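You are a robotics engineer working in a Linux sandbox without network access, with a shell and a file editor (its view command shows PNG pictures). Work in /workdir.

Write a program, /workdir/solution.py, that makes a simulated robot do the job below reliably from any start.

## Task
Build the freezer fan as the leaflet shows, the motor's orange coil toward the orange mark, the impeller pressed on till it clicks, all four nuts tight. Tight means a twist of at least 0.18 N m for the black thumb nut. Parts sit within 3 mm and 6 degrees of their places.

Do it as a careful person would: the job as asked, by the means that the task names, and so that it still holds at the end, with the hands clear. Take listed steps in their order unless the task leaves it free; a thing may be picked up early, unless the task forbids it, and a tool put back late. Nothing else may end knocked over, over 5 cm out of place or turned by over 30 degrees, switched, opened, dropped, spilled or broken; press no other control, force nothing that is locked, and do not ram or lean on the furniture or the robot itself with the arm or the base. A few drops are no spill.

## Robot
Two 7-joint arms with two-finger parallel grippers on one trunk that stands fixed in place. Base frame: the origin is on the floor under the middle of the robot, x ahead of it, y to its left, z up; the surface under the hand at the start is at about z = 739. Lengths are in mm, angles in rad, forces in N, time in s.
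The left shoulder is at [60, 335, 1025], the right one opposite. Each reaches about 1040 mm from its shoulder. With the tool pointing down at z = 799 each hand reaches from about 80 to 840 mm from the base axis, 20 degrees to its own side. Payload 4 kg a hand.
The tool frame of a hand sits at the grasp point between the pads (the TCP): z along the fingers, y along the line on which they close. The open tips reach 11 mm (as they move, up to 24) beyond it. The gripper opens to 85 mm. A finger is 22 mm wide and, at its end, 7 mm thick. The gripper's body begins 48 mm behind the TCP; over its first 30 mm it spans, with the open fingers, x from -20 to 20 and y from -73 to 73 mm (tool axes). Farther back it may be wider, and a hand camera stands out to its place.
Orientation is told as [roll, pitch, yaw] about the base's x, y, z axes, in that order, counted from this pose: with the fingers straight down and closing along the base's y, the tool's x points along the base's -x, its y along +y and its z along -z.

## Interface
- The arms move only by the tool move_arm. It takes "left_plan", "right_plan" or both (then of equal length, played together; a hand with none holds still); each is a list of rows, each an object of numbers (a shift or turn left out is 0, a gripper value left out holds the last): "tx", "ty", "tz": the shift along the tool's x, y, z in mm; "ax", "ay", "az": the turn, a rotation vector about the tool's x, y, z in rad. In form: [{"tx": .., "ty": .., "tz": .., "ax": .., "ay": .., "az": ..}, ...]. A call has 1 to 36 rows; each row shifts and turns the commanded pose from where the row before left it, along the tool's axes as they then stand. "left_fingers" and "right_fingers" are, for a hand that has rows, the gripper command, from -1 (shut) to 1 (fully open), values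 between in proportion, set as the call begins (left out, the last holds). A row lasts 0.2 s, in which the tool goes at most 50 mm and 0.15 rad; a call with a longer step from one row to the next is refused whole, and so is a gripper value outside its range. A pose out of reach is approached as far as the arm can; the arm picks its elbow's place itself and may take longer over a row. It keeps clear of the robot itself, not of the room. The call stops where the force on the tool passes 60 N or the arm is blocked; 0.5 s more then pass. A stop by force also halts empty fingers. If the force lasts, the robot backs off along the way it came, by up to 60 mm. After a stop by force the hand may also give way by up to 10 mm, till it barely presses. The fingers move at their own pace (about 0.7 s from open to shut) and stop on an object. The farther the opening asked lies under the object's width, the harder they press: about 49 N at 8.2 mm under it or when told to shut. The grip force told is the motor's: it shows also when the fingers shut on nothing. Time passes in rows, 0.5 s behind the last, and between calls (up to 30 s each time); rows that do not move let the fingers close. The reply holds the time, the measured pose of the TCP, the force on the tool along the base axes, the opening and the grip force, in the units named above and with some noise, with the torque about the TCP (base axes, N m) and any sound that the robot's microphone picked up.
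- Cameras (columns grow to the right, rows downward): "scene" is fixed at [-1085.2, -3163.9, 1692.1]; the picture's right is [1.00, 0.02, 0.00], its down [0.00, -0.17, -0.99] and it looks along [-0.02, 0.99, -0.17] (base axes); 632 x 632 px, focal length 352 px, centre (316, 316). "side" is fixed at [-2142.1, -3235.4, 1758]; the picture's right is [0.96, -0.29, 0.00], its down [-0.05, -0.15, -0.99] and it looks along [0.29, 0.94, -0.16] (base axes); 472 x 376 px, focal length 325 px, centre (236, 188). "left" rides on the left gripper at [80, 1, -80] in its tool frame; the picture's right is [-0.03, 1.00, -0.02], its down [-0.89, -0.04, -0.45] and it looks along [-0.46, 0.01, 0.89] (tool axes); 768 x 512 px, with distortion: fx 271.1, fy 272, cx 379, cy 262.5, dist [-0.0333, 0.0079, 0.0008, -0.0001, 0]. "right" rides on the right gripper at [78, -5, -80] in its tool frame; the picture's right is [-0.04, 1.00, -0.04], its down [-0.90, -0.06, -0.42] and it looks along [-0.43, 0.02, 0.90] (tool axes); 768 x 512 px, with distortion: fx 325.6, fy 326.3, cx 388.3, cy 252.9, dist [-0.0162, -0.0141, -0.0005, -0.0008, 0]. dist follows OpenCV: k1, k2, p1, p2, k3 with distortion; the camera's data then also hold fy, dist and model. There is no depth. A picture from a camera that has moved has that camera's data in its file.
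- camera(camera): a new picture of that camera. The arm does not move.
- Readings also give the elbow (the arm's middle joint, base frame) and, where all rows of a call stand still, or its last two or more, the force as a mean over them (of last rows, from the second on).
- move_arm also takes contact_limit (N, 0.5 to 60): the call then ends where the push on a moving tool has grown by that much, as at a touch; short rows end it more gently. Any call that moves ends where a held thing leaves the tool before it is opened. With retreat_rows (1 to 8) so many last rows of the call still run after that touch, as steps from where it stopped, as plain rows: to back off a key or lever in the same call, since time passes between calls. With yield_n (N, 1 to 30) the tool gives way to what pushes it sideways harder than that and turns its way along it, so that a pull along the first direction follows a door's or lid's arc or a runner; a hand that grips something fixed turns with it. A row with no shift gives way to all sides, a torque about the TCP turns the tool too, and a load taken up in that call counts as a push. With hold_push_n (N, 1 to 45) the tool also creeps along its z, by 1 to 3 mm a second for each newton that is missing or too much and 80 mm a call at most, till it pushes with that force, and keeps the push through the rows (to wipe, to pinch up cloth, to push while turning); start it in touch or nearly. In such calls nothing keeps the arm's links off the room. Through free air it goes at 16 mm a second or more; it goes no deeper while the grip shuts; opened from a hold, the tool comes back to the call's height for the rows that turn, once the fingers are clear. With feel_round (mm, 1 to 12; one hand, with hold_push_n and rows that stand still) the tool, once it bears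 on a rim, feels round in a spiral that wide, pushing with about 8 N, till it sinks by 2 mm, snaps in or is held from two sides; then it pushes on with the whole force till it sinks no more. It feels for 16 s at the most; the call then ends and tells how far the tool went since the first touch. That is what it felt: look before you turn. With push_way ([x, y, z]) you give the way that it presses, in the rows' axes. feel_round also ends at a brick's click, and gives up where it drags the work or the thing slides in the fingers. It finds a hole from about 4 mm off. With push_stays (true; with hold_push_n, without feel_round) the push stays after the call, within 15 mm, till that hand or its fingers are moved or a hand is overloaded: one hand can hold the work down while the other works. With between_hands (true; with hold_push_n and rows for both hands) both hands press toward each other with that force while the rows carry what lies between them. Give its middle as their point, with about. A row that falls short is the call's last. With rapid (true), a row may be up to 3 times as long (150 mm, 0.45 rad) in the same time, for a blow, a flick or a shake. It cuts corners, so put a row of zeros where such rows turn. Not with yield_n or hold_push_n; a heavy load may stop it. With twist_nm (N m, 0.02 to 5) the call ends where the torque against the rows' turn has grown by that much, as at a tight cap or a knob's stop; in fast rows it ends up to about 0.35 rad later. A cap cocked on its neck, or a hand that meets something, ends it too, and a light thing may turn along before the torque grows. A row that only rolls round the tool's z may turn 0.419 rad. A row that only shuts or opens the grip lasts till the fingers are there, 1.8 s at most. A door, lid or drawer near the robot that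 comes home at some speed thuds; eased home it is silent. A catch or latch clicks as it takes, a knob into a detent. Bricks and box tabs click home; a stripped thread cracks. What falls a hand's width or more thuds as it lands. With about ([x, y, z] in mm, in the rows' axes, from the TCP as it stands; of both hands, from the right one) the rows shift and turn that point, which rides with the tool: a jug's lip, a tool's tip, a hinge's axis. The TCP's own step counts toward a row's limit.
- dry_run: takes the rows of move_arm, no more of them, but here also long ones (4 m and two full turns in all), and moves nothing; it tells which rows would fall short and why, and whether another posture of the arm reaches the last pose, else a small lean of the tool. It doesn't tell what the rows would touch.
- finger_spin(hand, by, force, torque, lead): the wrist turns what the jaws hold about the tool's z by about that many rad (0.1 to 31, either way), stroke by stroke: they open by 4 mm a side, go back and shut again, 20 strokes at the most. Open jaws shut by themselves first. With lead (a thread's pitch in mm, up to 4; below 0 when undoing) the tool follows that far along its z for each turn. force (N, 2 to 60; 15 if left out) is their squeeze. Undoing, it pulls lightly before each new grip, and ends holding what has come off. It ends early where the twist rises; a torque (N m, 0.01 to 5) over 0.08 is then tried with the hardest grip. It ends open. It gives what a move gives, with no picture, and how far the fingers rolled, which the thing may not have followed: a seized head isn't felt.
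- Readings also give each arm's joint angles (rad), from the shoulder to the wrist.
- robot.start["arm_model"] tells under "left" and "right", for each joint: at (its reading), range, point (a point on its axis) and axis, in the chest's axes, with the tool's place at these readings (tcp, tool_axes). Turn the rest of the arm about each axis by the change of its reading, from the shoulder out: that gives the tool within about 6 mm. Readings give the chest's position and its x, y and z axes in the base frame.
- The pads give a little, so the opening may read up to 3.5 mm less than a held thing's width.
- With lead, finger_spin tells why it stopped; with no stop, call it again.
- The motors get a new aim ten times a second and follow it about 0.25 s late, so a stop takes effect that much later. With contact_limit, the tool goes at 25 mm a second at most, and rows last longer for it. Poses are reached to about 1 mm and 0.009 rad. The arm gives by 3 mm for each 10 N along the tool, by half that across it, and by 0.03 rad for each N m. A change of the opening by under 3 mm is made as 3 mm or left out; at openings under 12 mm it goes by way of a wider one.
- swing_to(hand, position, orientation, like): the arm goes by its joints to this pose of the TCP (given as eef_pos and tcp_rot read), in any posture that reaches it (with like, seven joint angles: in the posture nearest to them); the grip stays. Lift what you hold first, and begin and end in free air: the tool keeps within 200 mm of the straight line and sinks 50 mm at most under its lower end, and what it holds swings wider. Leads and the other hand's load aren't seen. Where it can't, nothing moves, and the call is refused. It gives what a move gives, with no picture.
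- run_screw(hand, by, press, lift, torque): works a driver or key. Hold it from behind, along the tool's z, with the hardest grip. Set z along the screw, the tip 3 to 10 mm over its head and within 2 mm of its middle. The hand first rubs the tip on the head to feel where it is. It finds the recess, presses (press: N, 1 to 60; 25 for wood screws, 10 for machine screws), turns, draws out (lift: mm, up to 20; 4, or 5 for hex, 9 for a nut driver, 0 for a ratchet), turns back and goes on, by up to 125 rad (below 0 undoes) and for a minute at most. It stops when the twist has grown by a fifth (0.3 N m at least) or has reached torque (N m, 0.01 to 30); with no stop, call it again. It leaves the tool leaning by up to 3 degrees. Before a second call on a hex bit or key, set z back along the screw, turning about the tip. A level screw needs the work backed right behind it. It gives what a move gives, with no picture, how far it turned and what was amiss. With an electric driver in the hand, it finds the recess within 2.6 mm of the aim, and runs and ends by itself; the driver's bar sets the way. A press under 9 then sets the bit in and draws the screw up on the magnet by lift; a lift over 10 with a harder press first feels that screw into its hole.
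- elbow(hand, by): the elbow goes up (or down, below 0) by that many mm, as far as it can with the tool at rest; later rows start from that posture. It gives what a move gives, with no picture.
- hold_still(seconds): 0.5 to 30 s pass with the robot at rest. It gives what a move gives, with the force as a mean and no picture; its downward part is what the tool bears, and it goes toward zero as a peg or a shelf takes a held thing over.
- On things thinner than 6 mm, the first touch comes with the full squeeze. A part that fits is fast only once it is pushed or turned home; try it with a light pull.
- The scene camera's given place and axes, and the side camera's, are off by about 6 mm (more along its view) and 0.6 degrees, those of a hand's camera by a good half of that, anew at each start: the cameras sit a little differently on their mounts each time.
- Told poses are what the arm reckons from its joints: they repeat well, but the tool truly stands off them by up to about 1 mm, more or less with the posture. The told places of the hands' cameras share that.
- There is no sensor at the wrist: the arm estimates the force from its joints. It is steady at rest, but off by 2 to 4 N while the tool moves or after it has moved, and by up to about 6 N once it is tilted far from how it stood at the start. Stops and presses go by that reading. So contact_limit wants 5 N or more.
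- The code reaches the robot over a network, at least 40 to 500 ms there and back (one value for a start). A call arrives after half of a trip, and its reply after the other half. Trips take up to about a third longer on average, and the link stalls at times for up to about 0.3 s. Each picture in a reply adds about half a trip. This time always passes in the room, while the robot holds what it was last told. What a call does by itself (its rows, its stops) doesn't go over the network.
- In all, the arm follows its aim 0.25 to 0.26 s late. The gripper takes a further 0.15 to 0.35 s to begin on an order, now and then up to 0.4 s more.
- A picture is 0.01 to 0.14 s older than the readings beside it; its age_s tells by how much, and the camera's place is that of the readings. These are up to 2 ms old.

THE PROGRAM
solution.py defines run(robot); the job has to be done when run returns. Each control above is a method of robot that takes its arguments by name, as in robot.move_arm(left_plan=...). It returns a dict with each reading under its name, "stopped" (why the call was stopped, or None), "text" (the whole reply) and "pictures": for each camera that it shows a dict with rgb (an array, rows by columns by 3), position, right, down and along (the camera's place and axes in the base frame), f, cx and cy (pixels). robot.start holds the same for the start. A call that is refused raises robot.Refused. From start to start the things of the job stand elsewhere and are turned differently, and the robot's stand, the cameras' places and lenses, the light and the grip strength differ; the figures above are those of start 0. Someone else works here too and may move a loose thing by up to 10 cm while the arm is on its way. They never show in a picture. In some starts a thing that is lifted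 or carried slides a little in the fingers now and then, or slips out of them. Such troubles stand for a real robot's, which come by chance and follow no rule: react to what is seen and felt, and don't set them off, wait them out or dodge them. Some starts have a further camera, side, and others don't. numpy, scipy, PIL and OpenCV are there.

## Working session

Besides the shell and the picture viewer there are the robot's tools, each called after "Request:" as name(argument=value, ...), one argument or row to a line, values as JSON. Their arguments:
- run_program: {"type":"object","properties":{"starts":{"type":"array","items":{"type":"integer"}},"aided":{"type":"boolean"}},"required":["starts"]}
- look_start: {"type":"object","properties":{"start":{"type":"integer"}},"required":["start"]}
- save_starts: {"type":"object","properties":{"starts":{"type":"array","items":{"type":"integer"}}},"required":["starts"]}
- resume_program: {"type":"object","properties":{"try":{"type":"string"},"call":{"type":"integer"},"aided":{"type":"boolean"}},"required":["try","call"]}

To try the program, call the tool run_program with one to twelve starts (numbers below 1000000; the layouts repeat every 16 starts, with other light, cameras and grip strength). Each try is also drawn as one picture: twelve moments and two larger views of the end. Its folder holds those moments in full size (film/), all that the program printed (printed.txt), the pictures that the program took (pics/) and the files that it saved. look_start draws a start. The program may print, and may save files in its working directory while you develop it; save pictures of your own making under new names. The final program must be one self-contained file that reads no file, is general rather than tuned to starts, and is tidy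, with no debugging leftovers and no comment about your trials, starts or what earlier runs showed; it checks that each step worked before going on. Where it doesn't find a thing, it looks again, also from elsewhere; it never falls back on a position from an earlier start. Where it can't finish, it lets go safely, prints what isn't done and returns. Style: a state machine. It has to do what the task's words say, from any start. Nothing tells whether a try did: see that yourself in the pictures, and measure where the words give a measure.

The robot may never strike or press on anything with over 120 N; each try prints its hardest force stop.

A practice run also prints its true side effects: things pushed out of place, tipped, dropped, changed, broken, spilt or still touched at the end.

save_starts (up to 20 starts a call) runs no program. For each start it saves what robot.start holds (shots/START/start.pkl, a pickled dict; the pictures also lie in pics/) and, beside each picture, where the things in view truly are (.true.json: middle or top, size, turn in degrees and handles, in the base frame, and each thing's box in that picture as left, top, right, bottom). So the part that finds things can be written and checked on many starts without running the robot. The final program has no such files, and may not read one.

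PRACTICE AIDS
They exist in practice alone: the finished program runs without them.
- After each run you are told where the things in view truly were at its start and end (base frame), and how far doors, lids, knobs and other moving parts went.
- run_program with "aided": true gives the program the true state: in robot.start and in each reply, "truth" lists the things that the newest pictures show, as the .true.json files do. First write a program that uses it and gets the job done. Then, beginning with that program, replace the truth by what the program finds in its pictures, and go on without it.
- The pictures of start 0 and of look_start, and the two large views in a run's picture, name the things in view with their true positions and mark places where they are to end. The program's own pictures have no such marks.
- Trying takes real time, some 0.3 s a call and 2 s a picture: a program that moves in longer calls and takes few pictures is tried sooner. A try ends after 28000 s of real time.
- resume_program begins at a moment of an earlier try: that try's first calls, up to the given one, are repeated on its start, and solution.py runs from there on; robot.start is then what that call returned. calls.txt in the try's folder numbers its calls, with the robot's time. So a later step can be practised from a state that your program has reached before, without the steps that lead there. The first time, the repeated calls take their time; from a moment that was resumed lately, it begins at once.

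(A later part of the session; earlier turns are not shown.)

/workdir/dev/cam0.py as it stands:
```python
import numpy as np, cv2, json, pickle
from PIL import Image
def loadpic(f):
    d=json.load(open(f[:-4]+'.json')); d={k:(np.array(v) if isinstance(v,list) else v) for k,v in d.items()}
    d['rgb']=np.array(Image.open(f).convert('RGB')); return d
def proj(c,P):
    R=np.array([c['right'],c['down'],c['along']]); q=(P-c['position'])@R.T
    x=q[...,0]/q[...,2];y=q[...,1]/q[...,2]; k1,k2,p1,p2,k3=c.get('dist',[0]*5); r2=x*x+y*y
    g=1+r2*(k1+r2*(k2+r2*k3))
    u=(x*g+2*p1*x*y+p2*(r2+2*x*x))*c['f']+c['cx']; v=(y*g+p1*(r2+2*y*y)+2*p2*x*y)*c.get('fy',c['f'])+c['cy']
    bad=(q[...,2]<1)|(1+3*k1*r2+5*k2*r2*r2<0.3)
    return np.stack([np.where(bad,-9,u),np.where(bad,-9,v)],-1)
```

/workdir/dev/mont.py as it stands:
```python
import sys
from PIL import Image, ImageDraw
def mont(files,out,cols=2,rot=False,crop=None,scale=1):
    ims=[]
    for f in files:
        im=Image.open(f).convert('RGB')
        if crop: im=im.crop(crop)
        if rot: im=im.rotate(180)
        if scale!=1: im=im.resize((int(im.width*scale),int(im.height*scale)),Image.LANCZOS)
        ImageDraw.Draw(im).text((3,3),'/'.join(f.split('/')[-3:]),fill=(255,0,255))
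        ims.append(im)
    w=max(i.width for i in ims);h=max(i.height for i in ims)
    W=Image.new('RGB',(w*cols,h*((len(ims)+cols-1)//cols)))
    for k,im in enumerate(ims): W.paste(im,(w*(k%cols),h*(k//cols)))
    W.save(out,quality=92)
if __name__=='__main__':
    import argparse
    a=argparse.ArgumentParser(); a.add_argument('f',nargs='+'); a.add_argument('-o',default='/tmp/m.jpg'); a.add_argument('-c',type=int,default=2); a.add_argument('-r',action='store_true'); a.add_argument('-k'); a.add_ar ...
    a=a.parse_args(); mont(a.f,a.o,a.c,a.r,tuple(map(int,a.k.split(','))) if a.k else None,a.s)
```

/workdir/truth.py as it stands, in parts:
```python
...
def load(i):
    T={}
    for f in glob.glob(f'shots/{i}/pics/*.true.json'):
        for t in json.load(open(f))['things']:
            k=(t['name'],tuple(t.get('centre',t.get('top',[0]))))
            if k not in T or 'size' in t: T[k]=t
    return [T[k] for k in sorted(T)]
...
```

```bash
cd /workdir; python3 - <<'E'
import pickle,glob
from PIL import Image
for f in sorted(glob.glob('runs/006_start0/v*.pkl')):
    d=pickle.load(open(f,'rb')); Image.fromarray(d['cam']['rgb']).save(f[:-4]+'.png')
    for t in d['truth']:
        if any(k in t['name'] for k in('leaflet','door','cloth','board')) and f[-13:-4] in('v001_cal','51_other','52_other','1_plate') or 'leaflet' in t['name']: print(f[-14:],t); break
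E
cd runs/006_start0;  python3 ../../dev/mont.py v04[3-6]*.png v049*.png v05[12]*.png -r
```

```text
v011_plate.pkl {'name': 'fan leaflet', 'centre': [898.0, -112.0, 872.0], 'size': [420.0, 193.0, 265.0], 'yaw': -96.0, 'tilt': 0, 'foot_top_z': [739.0, 1005.0]}
v014_plate.pkl {'name': 'fan leaflet', 'centre': [898.0, -112.0, 872.0], 'size': [420.0, 193.0, 265.0], 'yaw': -96.0, 'tilt': 0, 'foot_top_z': [739.0, 1005.0]}
47_inplate.pkl {'name': 'fan leaflet', 'centre': [898.0, -112.0, 872.0], 'size': [420.0, 193.0, 265.0], 'yaw': -96.0, 'tilt': 0, 'foot_top_z': [739.0, 1005.0]}
48_inplate.pkl {'name': 'fan leaflet', 'centre': [898.0, -112.0, 872.0], 'size': [420.0, 193.0, 265.0], 'yaw': -96.0, 'tilt': 0, 'foot_top_z': [739.0, 1005.0]}
49_inplate.pkl {'name': 'fan leaflet', 'centre': [898.0, -112.0, 872.0], 'size': [420.0, 193.0, 265.0], 'yaw': -96.0, 'tilt': 0, 'foot_top_z': [739.0, 1005.0]}
```

View /tmp/m.jpg

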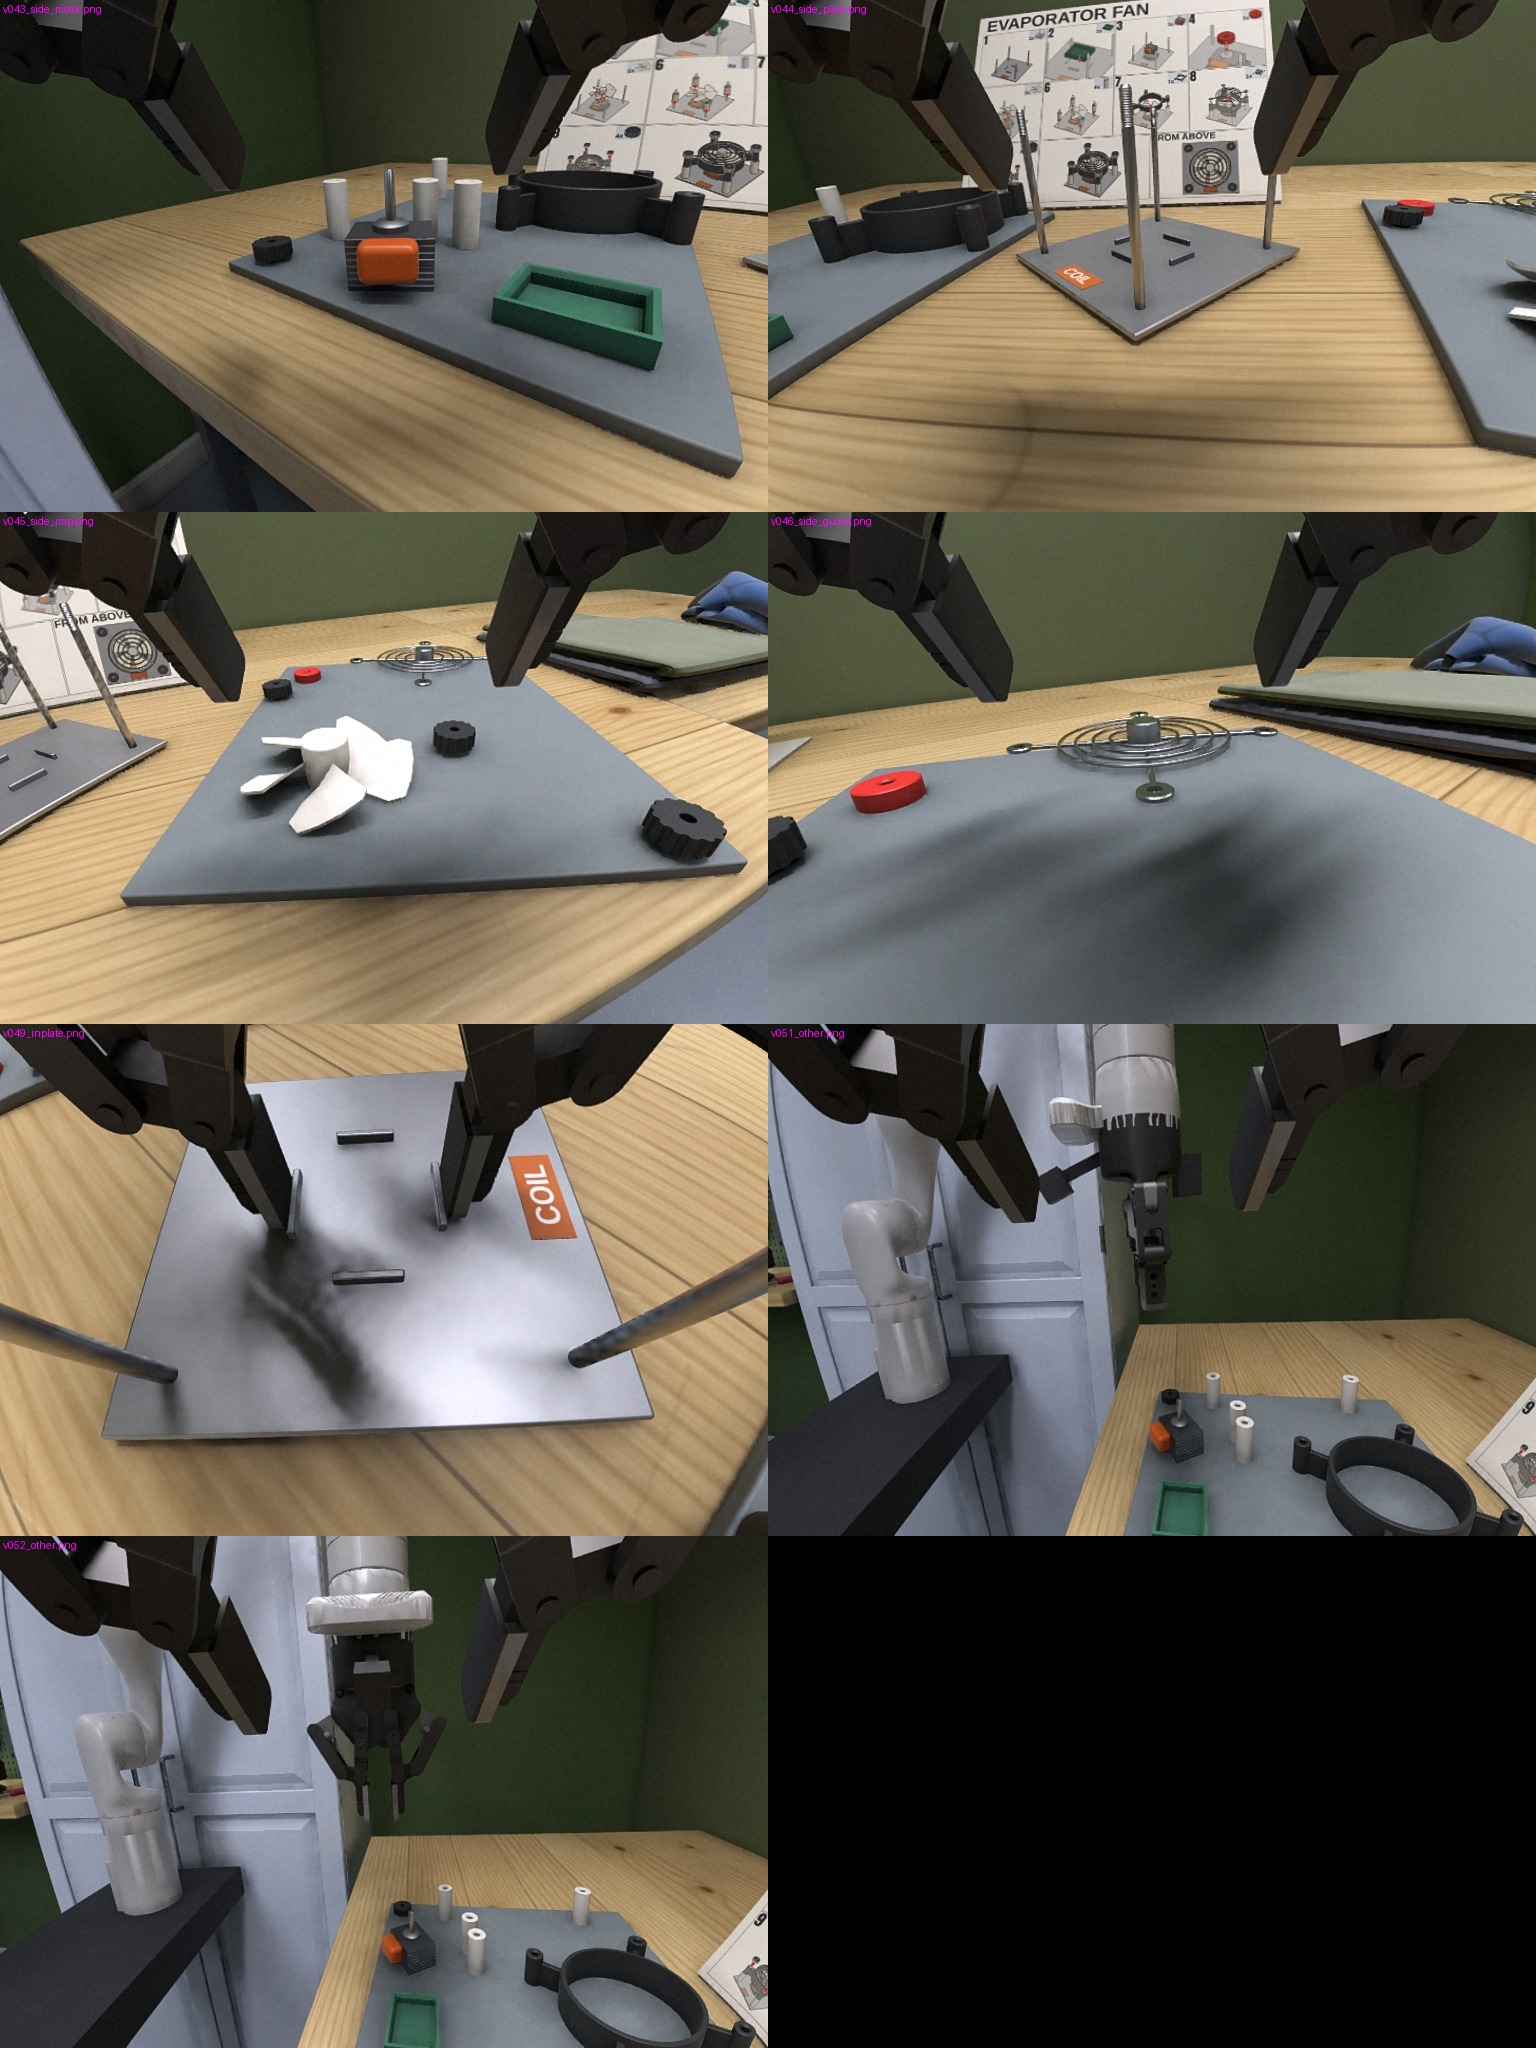

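```bash
cd /workdir; cat > dev/ba0.py <<'E'
import numpy as np, cv2, pickle, glob, sys, time
from scipy.spatial.transform import Rotation as Rot
from scipy.optimize import least_squares
np.set_printoptions(precision=3,suppress=True,linewidth=160)
R0=np.diag([-1.,1,-1])
V=[pickle.load(open(f,'rb')) for f in sorted(glob.glob('runs/006_start0/v*.pkl'))][:46]
sift=cv2.SIFT_create(3000,contrastThreshold=0.01,edgeThreshold=10,enable_precise_upscale=True)
for v in V:
    c=v['cam'];h=v['hand']
    v['R']=np.array([c['right'],c['down'],c['along']]).T; v['R']=Rot.from_matrix(v['R']).as_matrix(); v['p']=c['position']
    v['TR']=Rot.from_euler('xyz',v['read'][h+'_tcp_rot']).as_matrix()@R0; v['Tp']=np.array(v['read'][h+'_eef_pos'])
    g=cv2.cvtColor(c['rgb'],cv2.COLOR_RGB2GRAY)
    k,d=sift.detectAndCompute(g,None); v['d']=np.sqrt(d/d.sum(1,keepdims=True))
    K=np.array([[c['f'],0,c['cx']],[0,c['fy'],c['cy']],[0,0,1]])
    v['uv']=np.array([x.pt for x in k])
    n=cv2.undistortPointsIter(v['uv'][:,None],K,c['dist'],None,None,(3,30,1e-6))[:,0]
    v['n']=np.c_[n,np.ones(len(n))]
print('mount told spread',np.std([v['TR'].T@(v['p']-v['Tp']) for v in V],0),np.std([Rot.from_matrix(v['TR'].T@v['R']@(V[0]['TR'].T@V[0]['R']).T).as_rotvec() for v in V],0)*1e3)
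bf=cv2.BFMatcher()
M=[]
def tri(pa,da,pb,db):
    n=np.cross(da,db); nn=(n*n).sum(1); b=pb-pa
    ta=(np.cross(b,db)*n).sum(1)/nn; tb=(np.cross(b,da)*n).sum(1)/nn
    return (b*n).sum(1)/np.sqrt(nn),ta,tb
for i,a in enumerate(V):
    for j,b in enumerate(V[:i]):
        if np.linalg.norm(a['Tp']-b['Tp'])>280: continue
        m=[x for x,y in bf.knnMatch(a['d'],b['d'],k=2) if x.distance<.75*y.distance]
        if not m: continue
        ia=np.array([x.queryIdx for x in m]);ib=np.array([x.trainIdx for x in m])
        na,nb=a['n'][ia],b['n'][ib]
        e,ta,tb=tri(a['p'],na@a['R'].T,b['p'],nb@b['R'].T)
        z=a['p'][2]+ta*(na@a['R'].T)[:,2]
        ok=(abs(e)<10)&(ta>60)&(tb>60)&(abs(z-745)<25)&(np.hypot(*na[:,:2].T)<1.1)&(np.hypot(*nb[:,:2].T)<1.1)
        for k in np.flatnonzero(ok): M.append((i,j,*na[k],*nb[k],np.hypot(ta[k],tb[k])))
M=np.array(M); print(len(M)); pickle.dump((M,[{k:v[k] for k in('R','p','TR','Tp','read','tag')} for v in V]),open('/tmp/M.pkl','wb'))
E
time python3 dev/ba0.py
cat > dev/ba1.py <<'E'
import numpy as np, pickle
from scipy.spatial.transform import Rotation as Rot
from scipy.optimize import least_squares
np.set_printoptions(precision=3,suppress=True,linewidth=160)
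M0,V=pickle.load(open('/tmp/M.pkl','rb'))
R=np.array([v['R'] for v in V]);P=np.array([v['p'] for v in V]);TR=np.array([v['TR'] for v in V])
def tri(pa,da,pb,db):
    n=np.cross(da,db); nn=(n*n).sum(1); b=pb-pa
    ta=(np.cross(b,db)*n).sum(1)/nn; tb=(np.cross(b,da)*n).sum(1)/nn
    return (b*n).sum(1)/np.sqrt(nn),pa+da*ta[:,None]
am=pickle.load(open('shots/0/start.pkl','rb'))['arm_model']['right']
def axes(q):
    Rr=np.eye(3);t=np.array([0,0,1024.7]);A=[];Pt=[]
    for k in range(7):
        a=Rr@am['axis'][k];p=Rr@am['point'][k]+t;A.append(a);Pt.append(p)
        S=Rot.from_rotvec(a*(q[k]-am['at'][k])).as_matrix();Rr=S@Rr;t=S@(t-p)+p
    return np.array(A),np.array(Pt),Rr@am['tcp']+t
AX=[axes(v['read']['right_joint angles']) for v in V]
print('fk err',np.std([a[2]-v['Tp'] for a,v in zip(AX,V)],0))
A=np.array([a[0] for a in AX]);JP=np.array([a[1] for a in AX]);JV=np.cross(A,P[:,None]-JP)
def cams(x):
    dq=x[11:18]*1e-3
    return Rot.from_rotvec(np.einsum('vjk,j->vk',A,dq)).as_matrix()@R@Rot.from_rotvec(x[3:6]*1e-3).as_matrix(),P+TR@x[:3]+np.einsum('vjk,j->vk',JV,dq)
def res(x,M,sig,full=False):
    i,j=M[:,0].astype(int),M[:,1].astype(int); Rc,Pc=cams(x)
    def fix(n):
        n=n.copy(); r2=(n[:,:2]**2).sum(1,keepdims=True); n[:,:2]=n[:,:2]*(1+x[6]*1e-3+x[9]*1e-3*r2)+x[7:9]/325; n[:,1]*=1+x[10]*1e-3; return n
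    e,X=tri(Pc[i],np.einsum('nab,nb->na',Rc[i],fix(M[:,2:5])),Pc[j],np.einsum('nab,nb->na',Rc[j],fix(M[:,5:8])))
    e=e/M[:,8]*325
    if full: return e,X
    return np.r_[np.sign(e)*np.sqrt(np.log1p((e/.3)**2)),x/sig]
def fit(M,sig):
    r=least_squares(res,np.zeros(18),args=(M,np.array(sig)),x_scale=np.array(sig)); e,X=res(r.x,M,sig,True)
    print(len(M),'cost %.1f med %.3f'%(r.cost,np.median(abs(e))),r.x,'z %.2f'%np.median(X[abs(X[:,2]-739)<4,2])); return r.x
if __name__=='__main__':
    t=1e-4
    s0=[4]*3+[8]*3+[t]*12
    for n in(6,10,46): fit(M0[M0[:,0]<n],s0)
    fit(M0[M0[:,1]>=10],s0)
    fit(M0,[4]*3+[8]*3+[10,2,2,10,3]+[t]*7)
    fit(M0,[4]*3+[8]*3+[t]*5+[2]*7)
    x=fit(M0,[4]*3+[8]*3+[10,2,2,10,3]+[2]*7)
    x=fit(M0,[4]*3+[8]*3+[t,2,2,t,t]+[2]*7)
    pickle.dump((x,cams(x)),open('/tmp/cams.pkl','wb'))
E
time python3 dev/ba1.py
```

```text
mount told spread [0.164 0.166 0.162] [0.973 0.896 0.645]
4751
fk err [0.361 0.439 0.419]
371 cost 273.0 med 0.247 [-58.316   2.913   6.799   2.069  -4.486  -2.451  -0.      0.      0.      0.     -0.      0.     -0.     -0.      0.     -0.     -0.     -0.   ] z nan
1495 cost 1362.7 med 0.469 [-0.171 -0.377  5.207 -0.206 -2.922 -7.422 -0.     0.     0.     0.     0.     0.     0.    -0.    -0.     0.     0.     0.   ] z 740.56
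4751 cost 4843.3 med 0.505 [ 0.736 -0.558  4.619 -0.626 -2.364 -7.108  0.     0.     0.     0.     0.    -0.     0.     0.     0.     0.     0.     0.   ] z 739.52
1873 cost 2260.6 med 0.664 [ 0.737 -0.794  5.023 -0.796 -1.128 -7.488  0.     0.     0.    -0.    -0.    -0.     0.     0.    -0.    -0.    -0.     0.   ] z 739.36
4751 cost 4829.9 med 0.504 [ 0.608 -0.614  4.826  0.355 -2.586 -7.056  0.987  0.169  0.361  0.391  0.636 -0.     0.     0.     0.     0.     0.     0.   ] z 739.58
4751 cost 4824.6 med 0.505 [ 0.694 -0.568  4.33  -0.565 -2.422 -6.613  0.     0.     0.    -0.     0.    -0.088  0.968  0.155 -0.367  0.163  0.641  0.423] z 739.48
4751 cost 4810.0 med 0.499 [ 0.552 -0.663  4.267  0.159 -2.738 -6.504  0.379  0.244  0.079 -0.115  0.835 -0.09   0.817  0.203 -0.25   0.262  0.588  0.331] z 739.61
4751 cost 4819.6 med 0.502 [ 0.789 -0.637  4.439 -0.184 -2.754 -6.462  0.     0.237  0.282 -0.     0.    -0.216  0.851  0.152 -0.24   0.173  0.595  0.447] z 739.46
real	0m25.707s
user	0m47.249s
sys	0m0.867s
numpy/_core/fromnumeric.py:3860: RuntimeWarning: Mean of empty slice.
  return _methods._mean(a, axis=axis, dtype=dtype,
numpy/_core/_methods.py:144: RuntimeWarning: invalid value encountered in scalar divide
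  ret = ret.dtype.type(ret / rcount)

real	0m3.006s
user	0m5.686s
sys	0m0.036s
```

```bash
cd /workdir; cat > dev/dense0.py <<'E'
import numpy as np, cv2, pickle, glob, sys
sys.path.insert(0,'dev')
from cam0 import proj
from ba1 import A,JP,TR,Rot,R as Rt,P as Pt
V=[pickle.load(open(f,'rb')) for f in sorted(glob.glob('runs/006_start0/v*.pkl'))][:46]
x,(R,P)=pickle.load(open('/tmp/cams.pkl','rb'))
z=739.4; res=0.8; N=24
xs=300+res*np.arange(N*30); ys=-720+res*np.arange(N*58)
X,Y=np.meshgrid(xs,ys,indexing='ij')
def pool(a): return a.reshape(a.shape[0]//N,N,-1,N).transpose(0,2,1,3).reshape(-1,N*N)
C=np.c_[pool(X).mean(1),pool(Y).mean(1),np.full(30*58,z)]
G=lambda a,s:cv2.GaussianBlur(a,(0,0),s)
def ortho(i):
    c=dict(V[i]['cam']);c['position']=P[i];c['right'],c['down'],c['along']=R[i].T
    uv=proj(c,np.stack([X,Y,X*0+z],-1)).astype(np.float32)
    rgb=c['rgb'].astype(np.float32); g=np.log(rgb.mean(2)+10)
    s=G(rgb,1); wood=((s[...,0]-s[...,2])/(s.sum(2)+30)>.08)&(s.mean(2)>45)
    vv,uu=np.mgrid[:512,:768]; wood&=np.hypot(uu-c['cx'],vv-c['cy'])<1.1*c['f']
    o=cv2.remap(G(g,.5),uv[...,0],uv[...,1],cv2.INTER_CUBIC); m=cv2.remap(wood.astype(np.uint8),uv[...,0],uv[...,1],cv2.INTER_NEAREST)
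    m=cv2.erode(m,np.ones((11,11),np.uint8))
    o=G(o,1.3)-G(o,3.5); gx,gy=np.gradient(o,res)
    ok=np.flatnonzero(pool(m).min(1)>0); I=pool(o)[ok]; I=I-I.mean(1,keepdims=True); n=np.linalg.norm(I,axis=1,keepdims=True)
    return ok,I/n,np.stack([pool(gx)[ok]/n,pool(gy)[ok]/n],-1)
def jac(i,k):
    d=C[k]-P[i]; J=np.zeros((len(k),3,6)); J[:,:,:3]=np.eye(3)
    for a in range(3): J[:,:,3+a]=np.cross(np.eye(3)[a],d)*1e-3
    return J[:,:2]-d[:,:2,None]/d[:,2:,None]*J[:,2:]
n=len(V)
for it in range(3):
    O=[ortho(i) for i in range(n)]
    H=np.zeros((6*n,6*n));b=np.zeros(6*n);cnt=np.zeros(n)
    for i in range(n):
        for j in range(i):
            k,a,c=np.intersect1d(O[i][0],O[j][0],return_indices=True)
            ncc=(O[i][1][a]*O[j][1][c]).sum(1); ok=ncc>.7; k,a,c,ncc=k[ok],a[ok],c[ok],ncc[ok]
            if not len(k): continue
            gi,gj=O[i][2][a],O[j][2][c]; w=1/(1.05-ncc)
            S=np.einsum('kpa,kpb->kab',gi,gj);S=(S+S.transpose(0,2,1))/2; ev,U=np.linalg.eigh(S); S=U*np.maximum(ev,1e-4)[:,None]@U.transpose(0,2,1)
            r=np.einsum('kpa,kp->ka',(gi+gj)/2,O[i][1][a]-O[j][1][c])
            J=np.concatenate([jac(i,k),-jac(j,k)],2); idx=np.r_[6*i:6*i+6,6*j:6*j+6]
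            H[np.ix_(idx,idx)]+=np.einsum('k,kap,kab,kbq->pq',w,J,S,J,optimize=True); b[idx]+=np.einsum('k,kap,ka->p',w,J,r); cnt[[i,j]]+=len(k)
    if it==0: Ps,Rs=P.copy(),R.copy()
    cur=np.c_[P-Ps,Rot.from_matrix(R@Rs.transpose(0,2,1)).as_rotvec()*1e3].ravel(); pr=np.tile([1,1,1,.1,.1,.1],n)*1.
    d=np.linalg.solve(H+np.diag(pr),b-pr*cur).reshape(n,6)
    P=P+d[:,:3];R=Rot.from_rotvec(d[:,3:]*1e-3).as_matrix()@R
    print(it,abs(d).mean(0))
for i in range(n): print(i,V[i]['tag'],int(cnt[i]),TR[i].T@(P[i]-Pt[i]),Rot.from_matrix(Rt[i].T@R[i]).as_rotvec()*1e3)
pickle.dump((R,P,H),open('/tmp/cams2.pkl','wb'))
E
sed -i 's/precision=3/precision=2/' dev/ba1.py; time python3 dev/dense0.py
```

```text
fk err [0.36 0.44 0.42]
0 [0.15 0.2  0.15 1.06 0.69 0.55]
1 [0.06 0.14 0.08 0.38 0.17 0.34]
2 [0.03 0.06 0.03 0.16 0.07 0.12]
0 cal 1441 [ 0.77 -0.52  4.61] [-0.09 -2.43 -5.67]
1 cal 1340 [ 0.5  -0.83  4.93] [-0.36 -2.68 -6.85]
2 cal 1352 [ 0.58 -0.42  4.75] [-0.28 -3.68 -6.62]
3 cal 1285 [ 0.81 -0.34  4.56] [-1.41 -3.15 -6.55]
4 cal 1850 [ 0.76 -0.56  4.88] [-1.39 -1.79 -6.62]
5 cal 2043 [ 0.9  -0.7   4.93] [-0.93 -1.96 -5.5 ]
6 cal 1285 [ 0.66 -0.35  4.7 ] [-0.73 -2.31 -6.48]
7 cal 1581 [0.54 0.04 4.68] [-1.05 -3.15 -6.5 ]
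8 cal 2243 [ 0.54 -0.33  4.69] [-0.2  -3.9  -6.16]
9 cal 2065 [ 0.41 -0.43  4.93] [ 0.32 -2.8  -6.23]
10 plate 1047 [ 0.94 -0.66  4.56] [ 0.11 -2.21 -6.13]
11 plate 1679 [ 0.42 -0.44  4.68] [-0.2  -2.9  -6.95]
12 plate 1370 [ 0.92 -0.28  4.71] [-1.51 -3.07 -6.54]
13 plate 1464 [ 1.09 -0.69  4.92] [-1.25 -1.58 -6.31]
14 imp 453 [ 1.11 -0.68  4.78] [-1.48 -1.95 -5.79]
15 imp 329 [ 0.64 -0.6   4.66] [-1.35 -2.85 -6.81]
16 imp 160 [ 0.72 -0.63  4.81] [-1.1  -3.28 -6.77]
17 imp 312 [ 0.74 -0.69  4.53] [ 0.4  -1.9  -6.19]
18 ringnut 429 [ 0.5  -0.97  4.91] [ 0.28 -1.77 -6.63]
19 ringnut 419 [ 0.9  -0.79  4.72] [-0.31 -3.16 -6.65]
20 ringnut 416 [ 1.   -0.16  4.79] [-0.9  -2.35 -6.6 ]
21 ringnut 511 [ 1.1  -0.9   4.92] [-1.44 -1.86 -6.22]
22 guard 164 [ 1.18 -0.79  4.48] [-0.26 -1.63 -5.72]
23 guard 122 [ 0.96 -0.48  4.93] [-0.83 -1.78 -6.63]
24 guard 48 [ 0.76 -0.73  4.83] [-0.53 -2.99 -6.6 ]
25 guard 109 [ 0.6  -0.94  5.04] [-0.73 -2.61 -6.  ]
26 cush 400 [ 0.87 -0.51  4.67] [ 0.34 -2.31 -5.68]
27 cush 590 [ 0.34 -0.7   5.  ] [ 0.27 -2.21 -6.77]
28 cush 412 [ 0.8  -0.76  5.  ] [-1.64 -2.34 -6.82]
29 cush 194 [ 1.19 -0.73  4.92] [-1.28 -1.87 -6.45]
30 motor 309 [ 0.98 -0.87  4.9 ] [-0.73 -1.51 -6.89]
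31 motor 528 [1.02 0.05 5.  ] [-2.03 -3.23 -6.71]
32 motor 781 [ 0.45 -0.78  4.94] [-0.71 -2.74 -7.04]
33 motor 504 [ 0.52 -0.87  4.78] [-0.4  -2.68 -5.53]
34 spacer 161 [ 0.67 -1.14  4.65] [-0.2  -2.52 -5.68]
35 spacer 609 [ 0.43 -0.71  4.87] [-0.14 -2.48 -7.12]
36 spacer 535 [ 0.77 -0.3   5.01] [-1.38 -2.66 -6.9 ]
37 spacer 257 [ 1.7  -0.53  4.75] [-0.19 -1.82 -7.39]
38 shroud 542 [ 1.12 -0.76  4.86] [-0.88 -1.54 -6.71]
39 shroud 728 [ 0.62 -0.72  4.85] [-1.05 -1.73 -7.44]
40 shroud 1353 [0.59 0.22 4.78] [-0.51 -3.5  -6.53]
41 shroud 1170 [ 0.38 -0.5   5.03] [ 0.27 -2.25 -6.87]
42 side_motor 270 [ 1.23 -1.08  4.72] [-1.33 -2.65 -4.94]
43 side_plate 1061 [ 1.02 -0.49  4.69] [-1.14 -2.65 -4.78]
44 side_imp 460 [ 1.04 -0.85  4.66] [-0.76 -1.57 -5.25]
45 side_guard 17 [ 0.99 -0.55  5.05] [ 0.66 -2.37 -7.97]
real	0m13.935s
user	0m12.759s
sys	0m1.828s
```

```bash
cd /workdir; cat > dev/geo0.py <<'E'
import numpy as np, cv2, pickle, glob, sys
sys.path.insert(0,'dev')
from cam0 import proj
from PIL import Image
V=[pickle.load(open(f,'rb')) for f in sorted(glob.glob('runs/006_start0/v*.pkl'))][:46]
R,P,_=pickle.load(open('/tmp/cams2.pkl','rb'))
for i,v in enumerate(V):
    c=v['cam'];c['position']=P[i];c['right'],c['down'],c['along']=R[i].T
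pickle.dump(V,open('dev/geoviews.pkl','wb'))
def orth(i,c,z,yaw,half,gam=1):
    a=np.radians(yaw); s=np.linspace(-half,half,500); U,W=np.meshgrid(s,-s)
    X=np.stack([c[0]+U*np.cos(a)-W*np.sin(a),c[1]+U*np.sin(a)+W*np.cos(a),U*0+z],-1)
    uv=proj(V[i]['cam'],X).astype(np.float32); im=cv2.remap(V[i]['cam']['rgb'],uv[...,0],uv[...,1],cv2.INTER_CUBIC)
    im=(255*(im/255)**gam).astype(np.uint8)
    g=10 if half>30 else 5
    for x in range(-100,101,g):
        for y in range(-100,101,g): cv2.circle(im,(int(round(249.5+x/half*249.5)),int(round(249.5+y/half*249.5))),2 if x==y==0 else 1,(0,255,255),-1)
    return im
if __name__=='__main__':
    T=[orth(14,(495,-359),776,-63,60),orth(16,(495,-359),776,-63,60),orth(34,(501,153),780,-67,40,.6),
       orth(26,(501,60),761.5,-100,40,.7),orth(19,(652,-361),762.5,131,20,.5),orth(19,(690,-402),757.5,0,20,.7),
       orth(22,(676,-545),751,-169,80),orth(40,(701,56),784,-176,80,.5),orth(10,(625,-153),744,-139,90)]
    Image.fromarray(np.vstack([np.hstack(T[k:k+3]) for k in (0,3,6)])).save('/tmp/m.jpg',quality=92)
    def cr(i,b): return Image.fromarray(V[i]['cam']['rgb']).rotate(180).crop(b).resize((750,560),Image.LANCZOS)
    W=Image.new('RGB',(1500,560)); W.paste(cr(42,(290,155,490,305)),(0,0)); W.paste(cr(44,(230,185,430,335)),(750,0)); W.save('/tmp/n.jpg',quality=92)
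E
python3 dev/geo0.py
```

```text
(no output)
```

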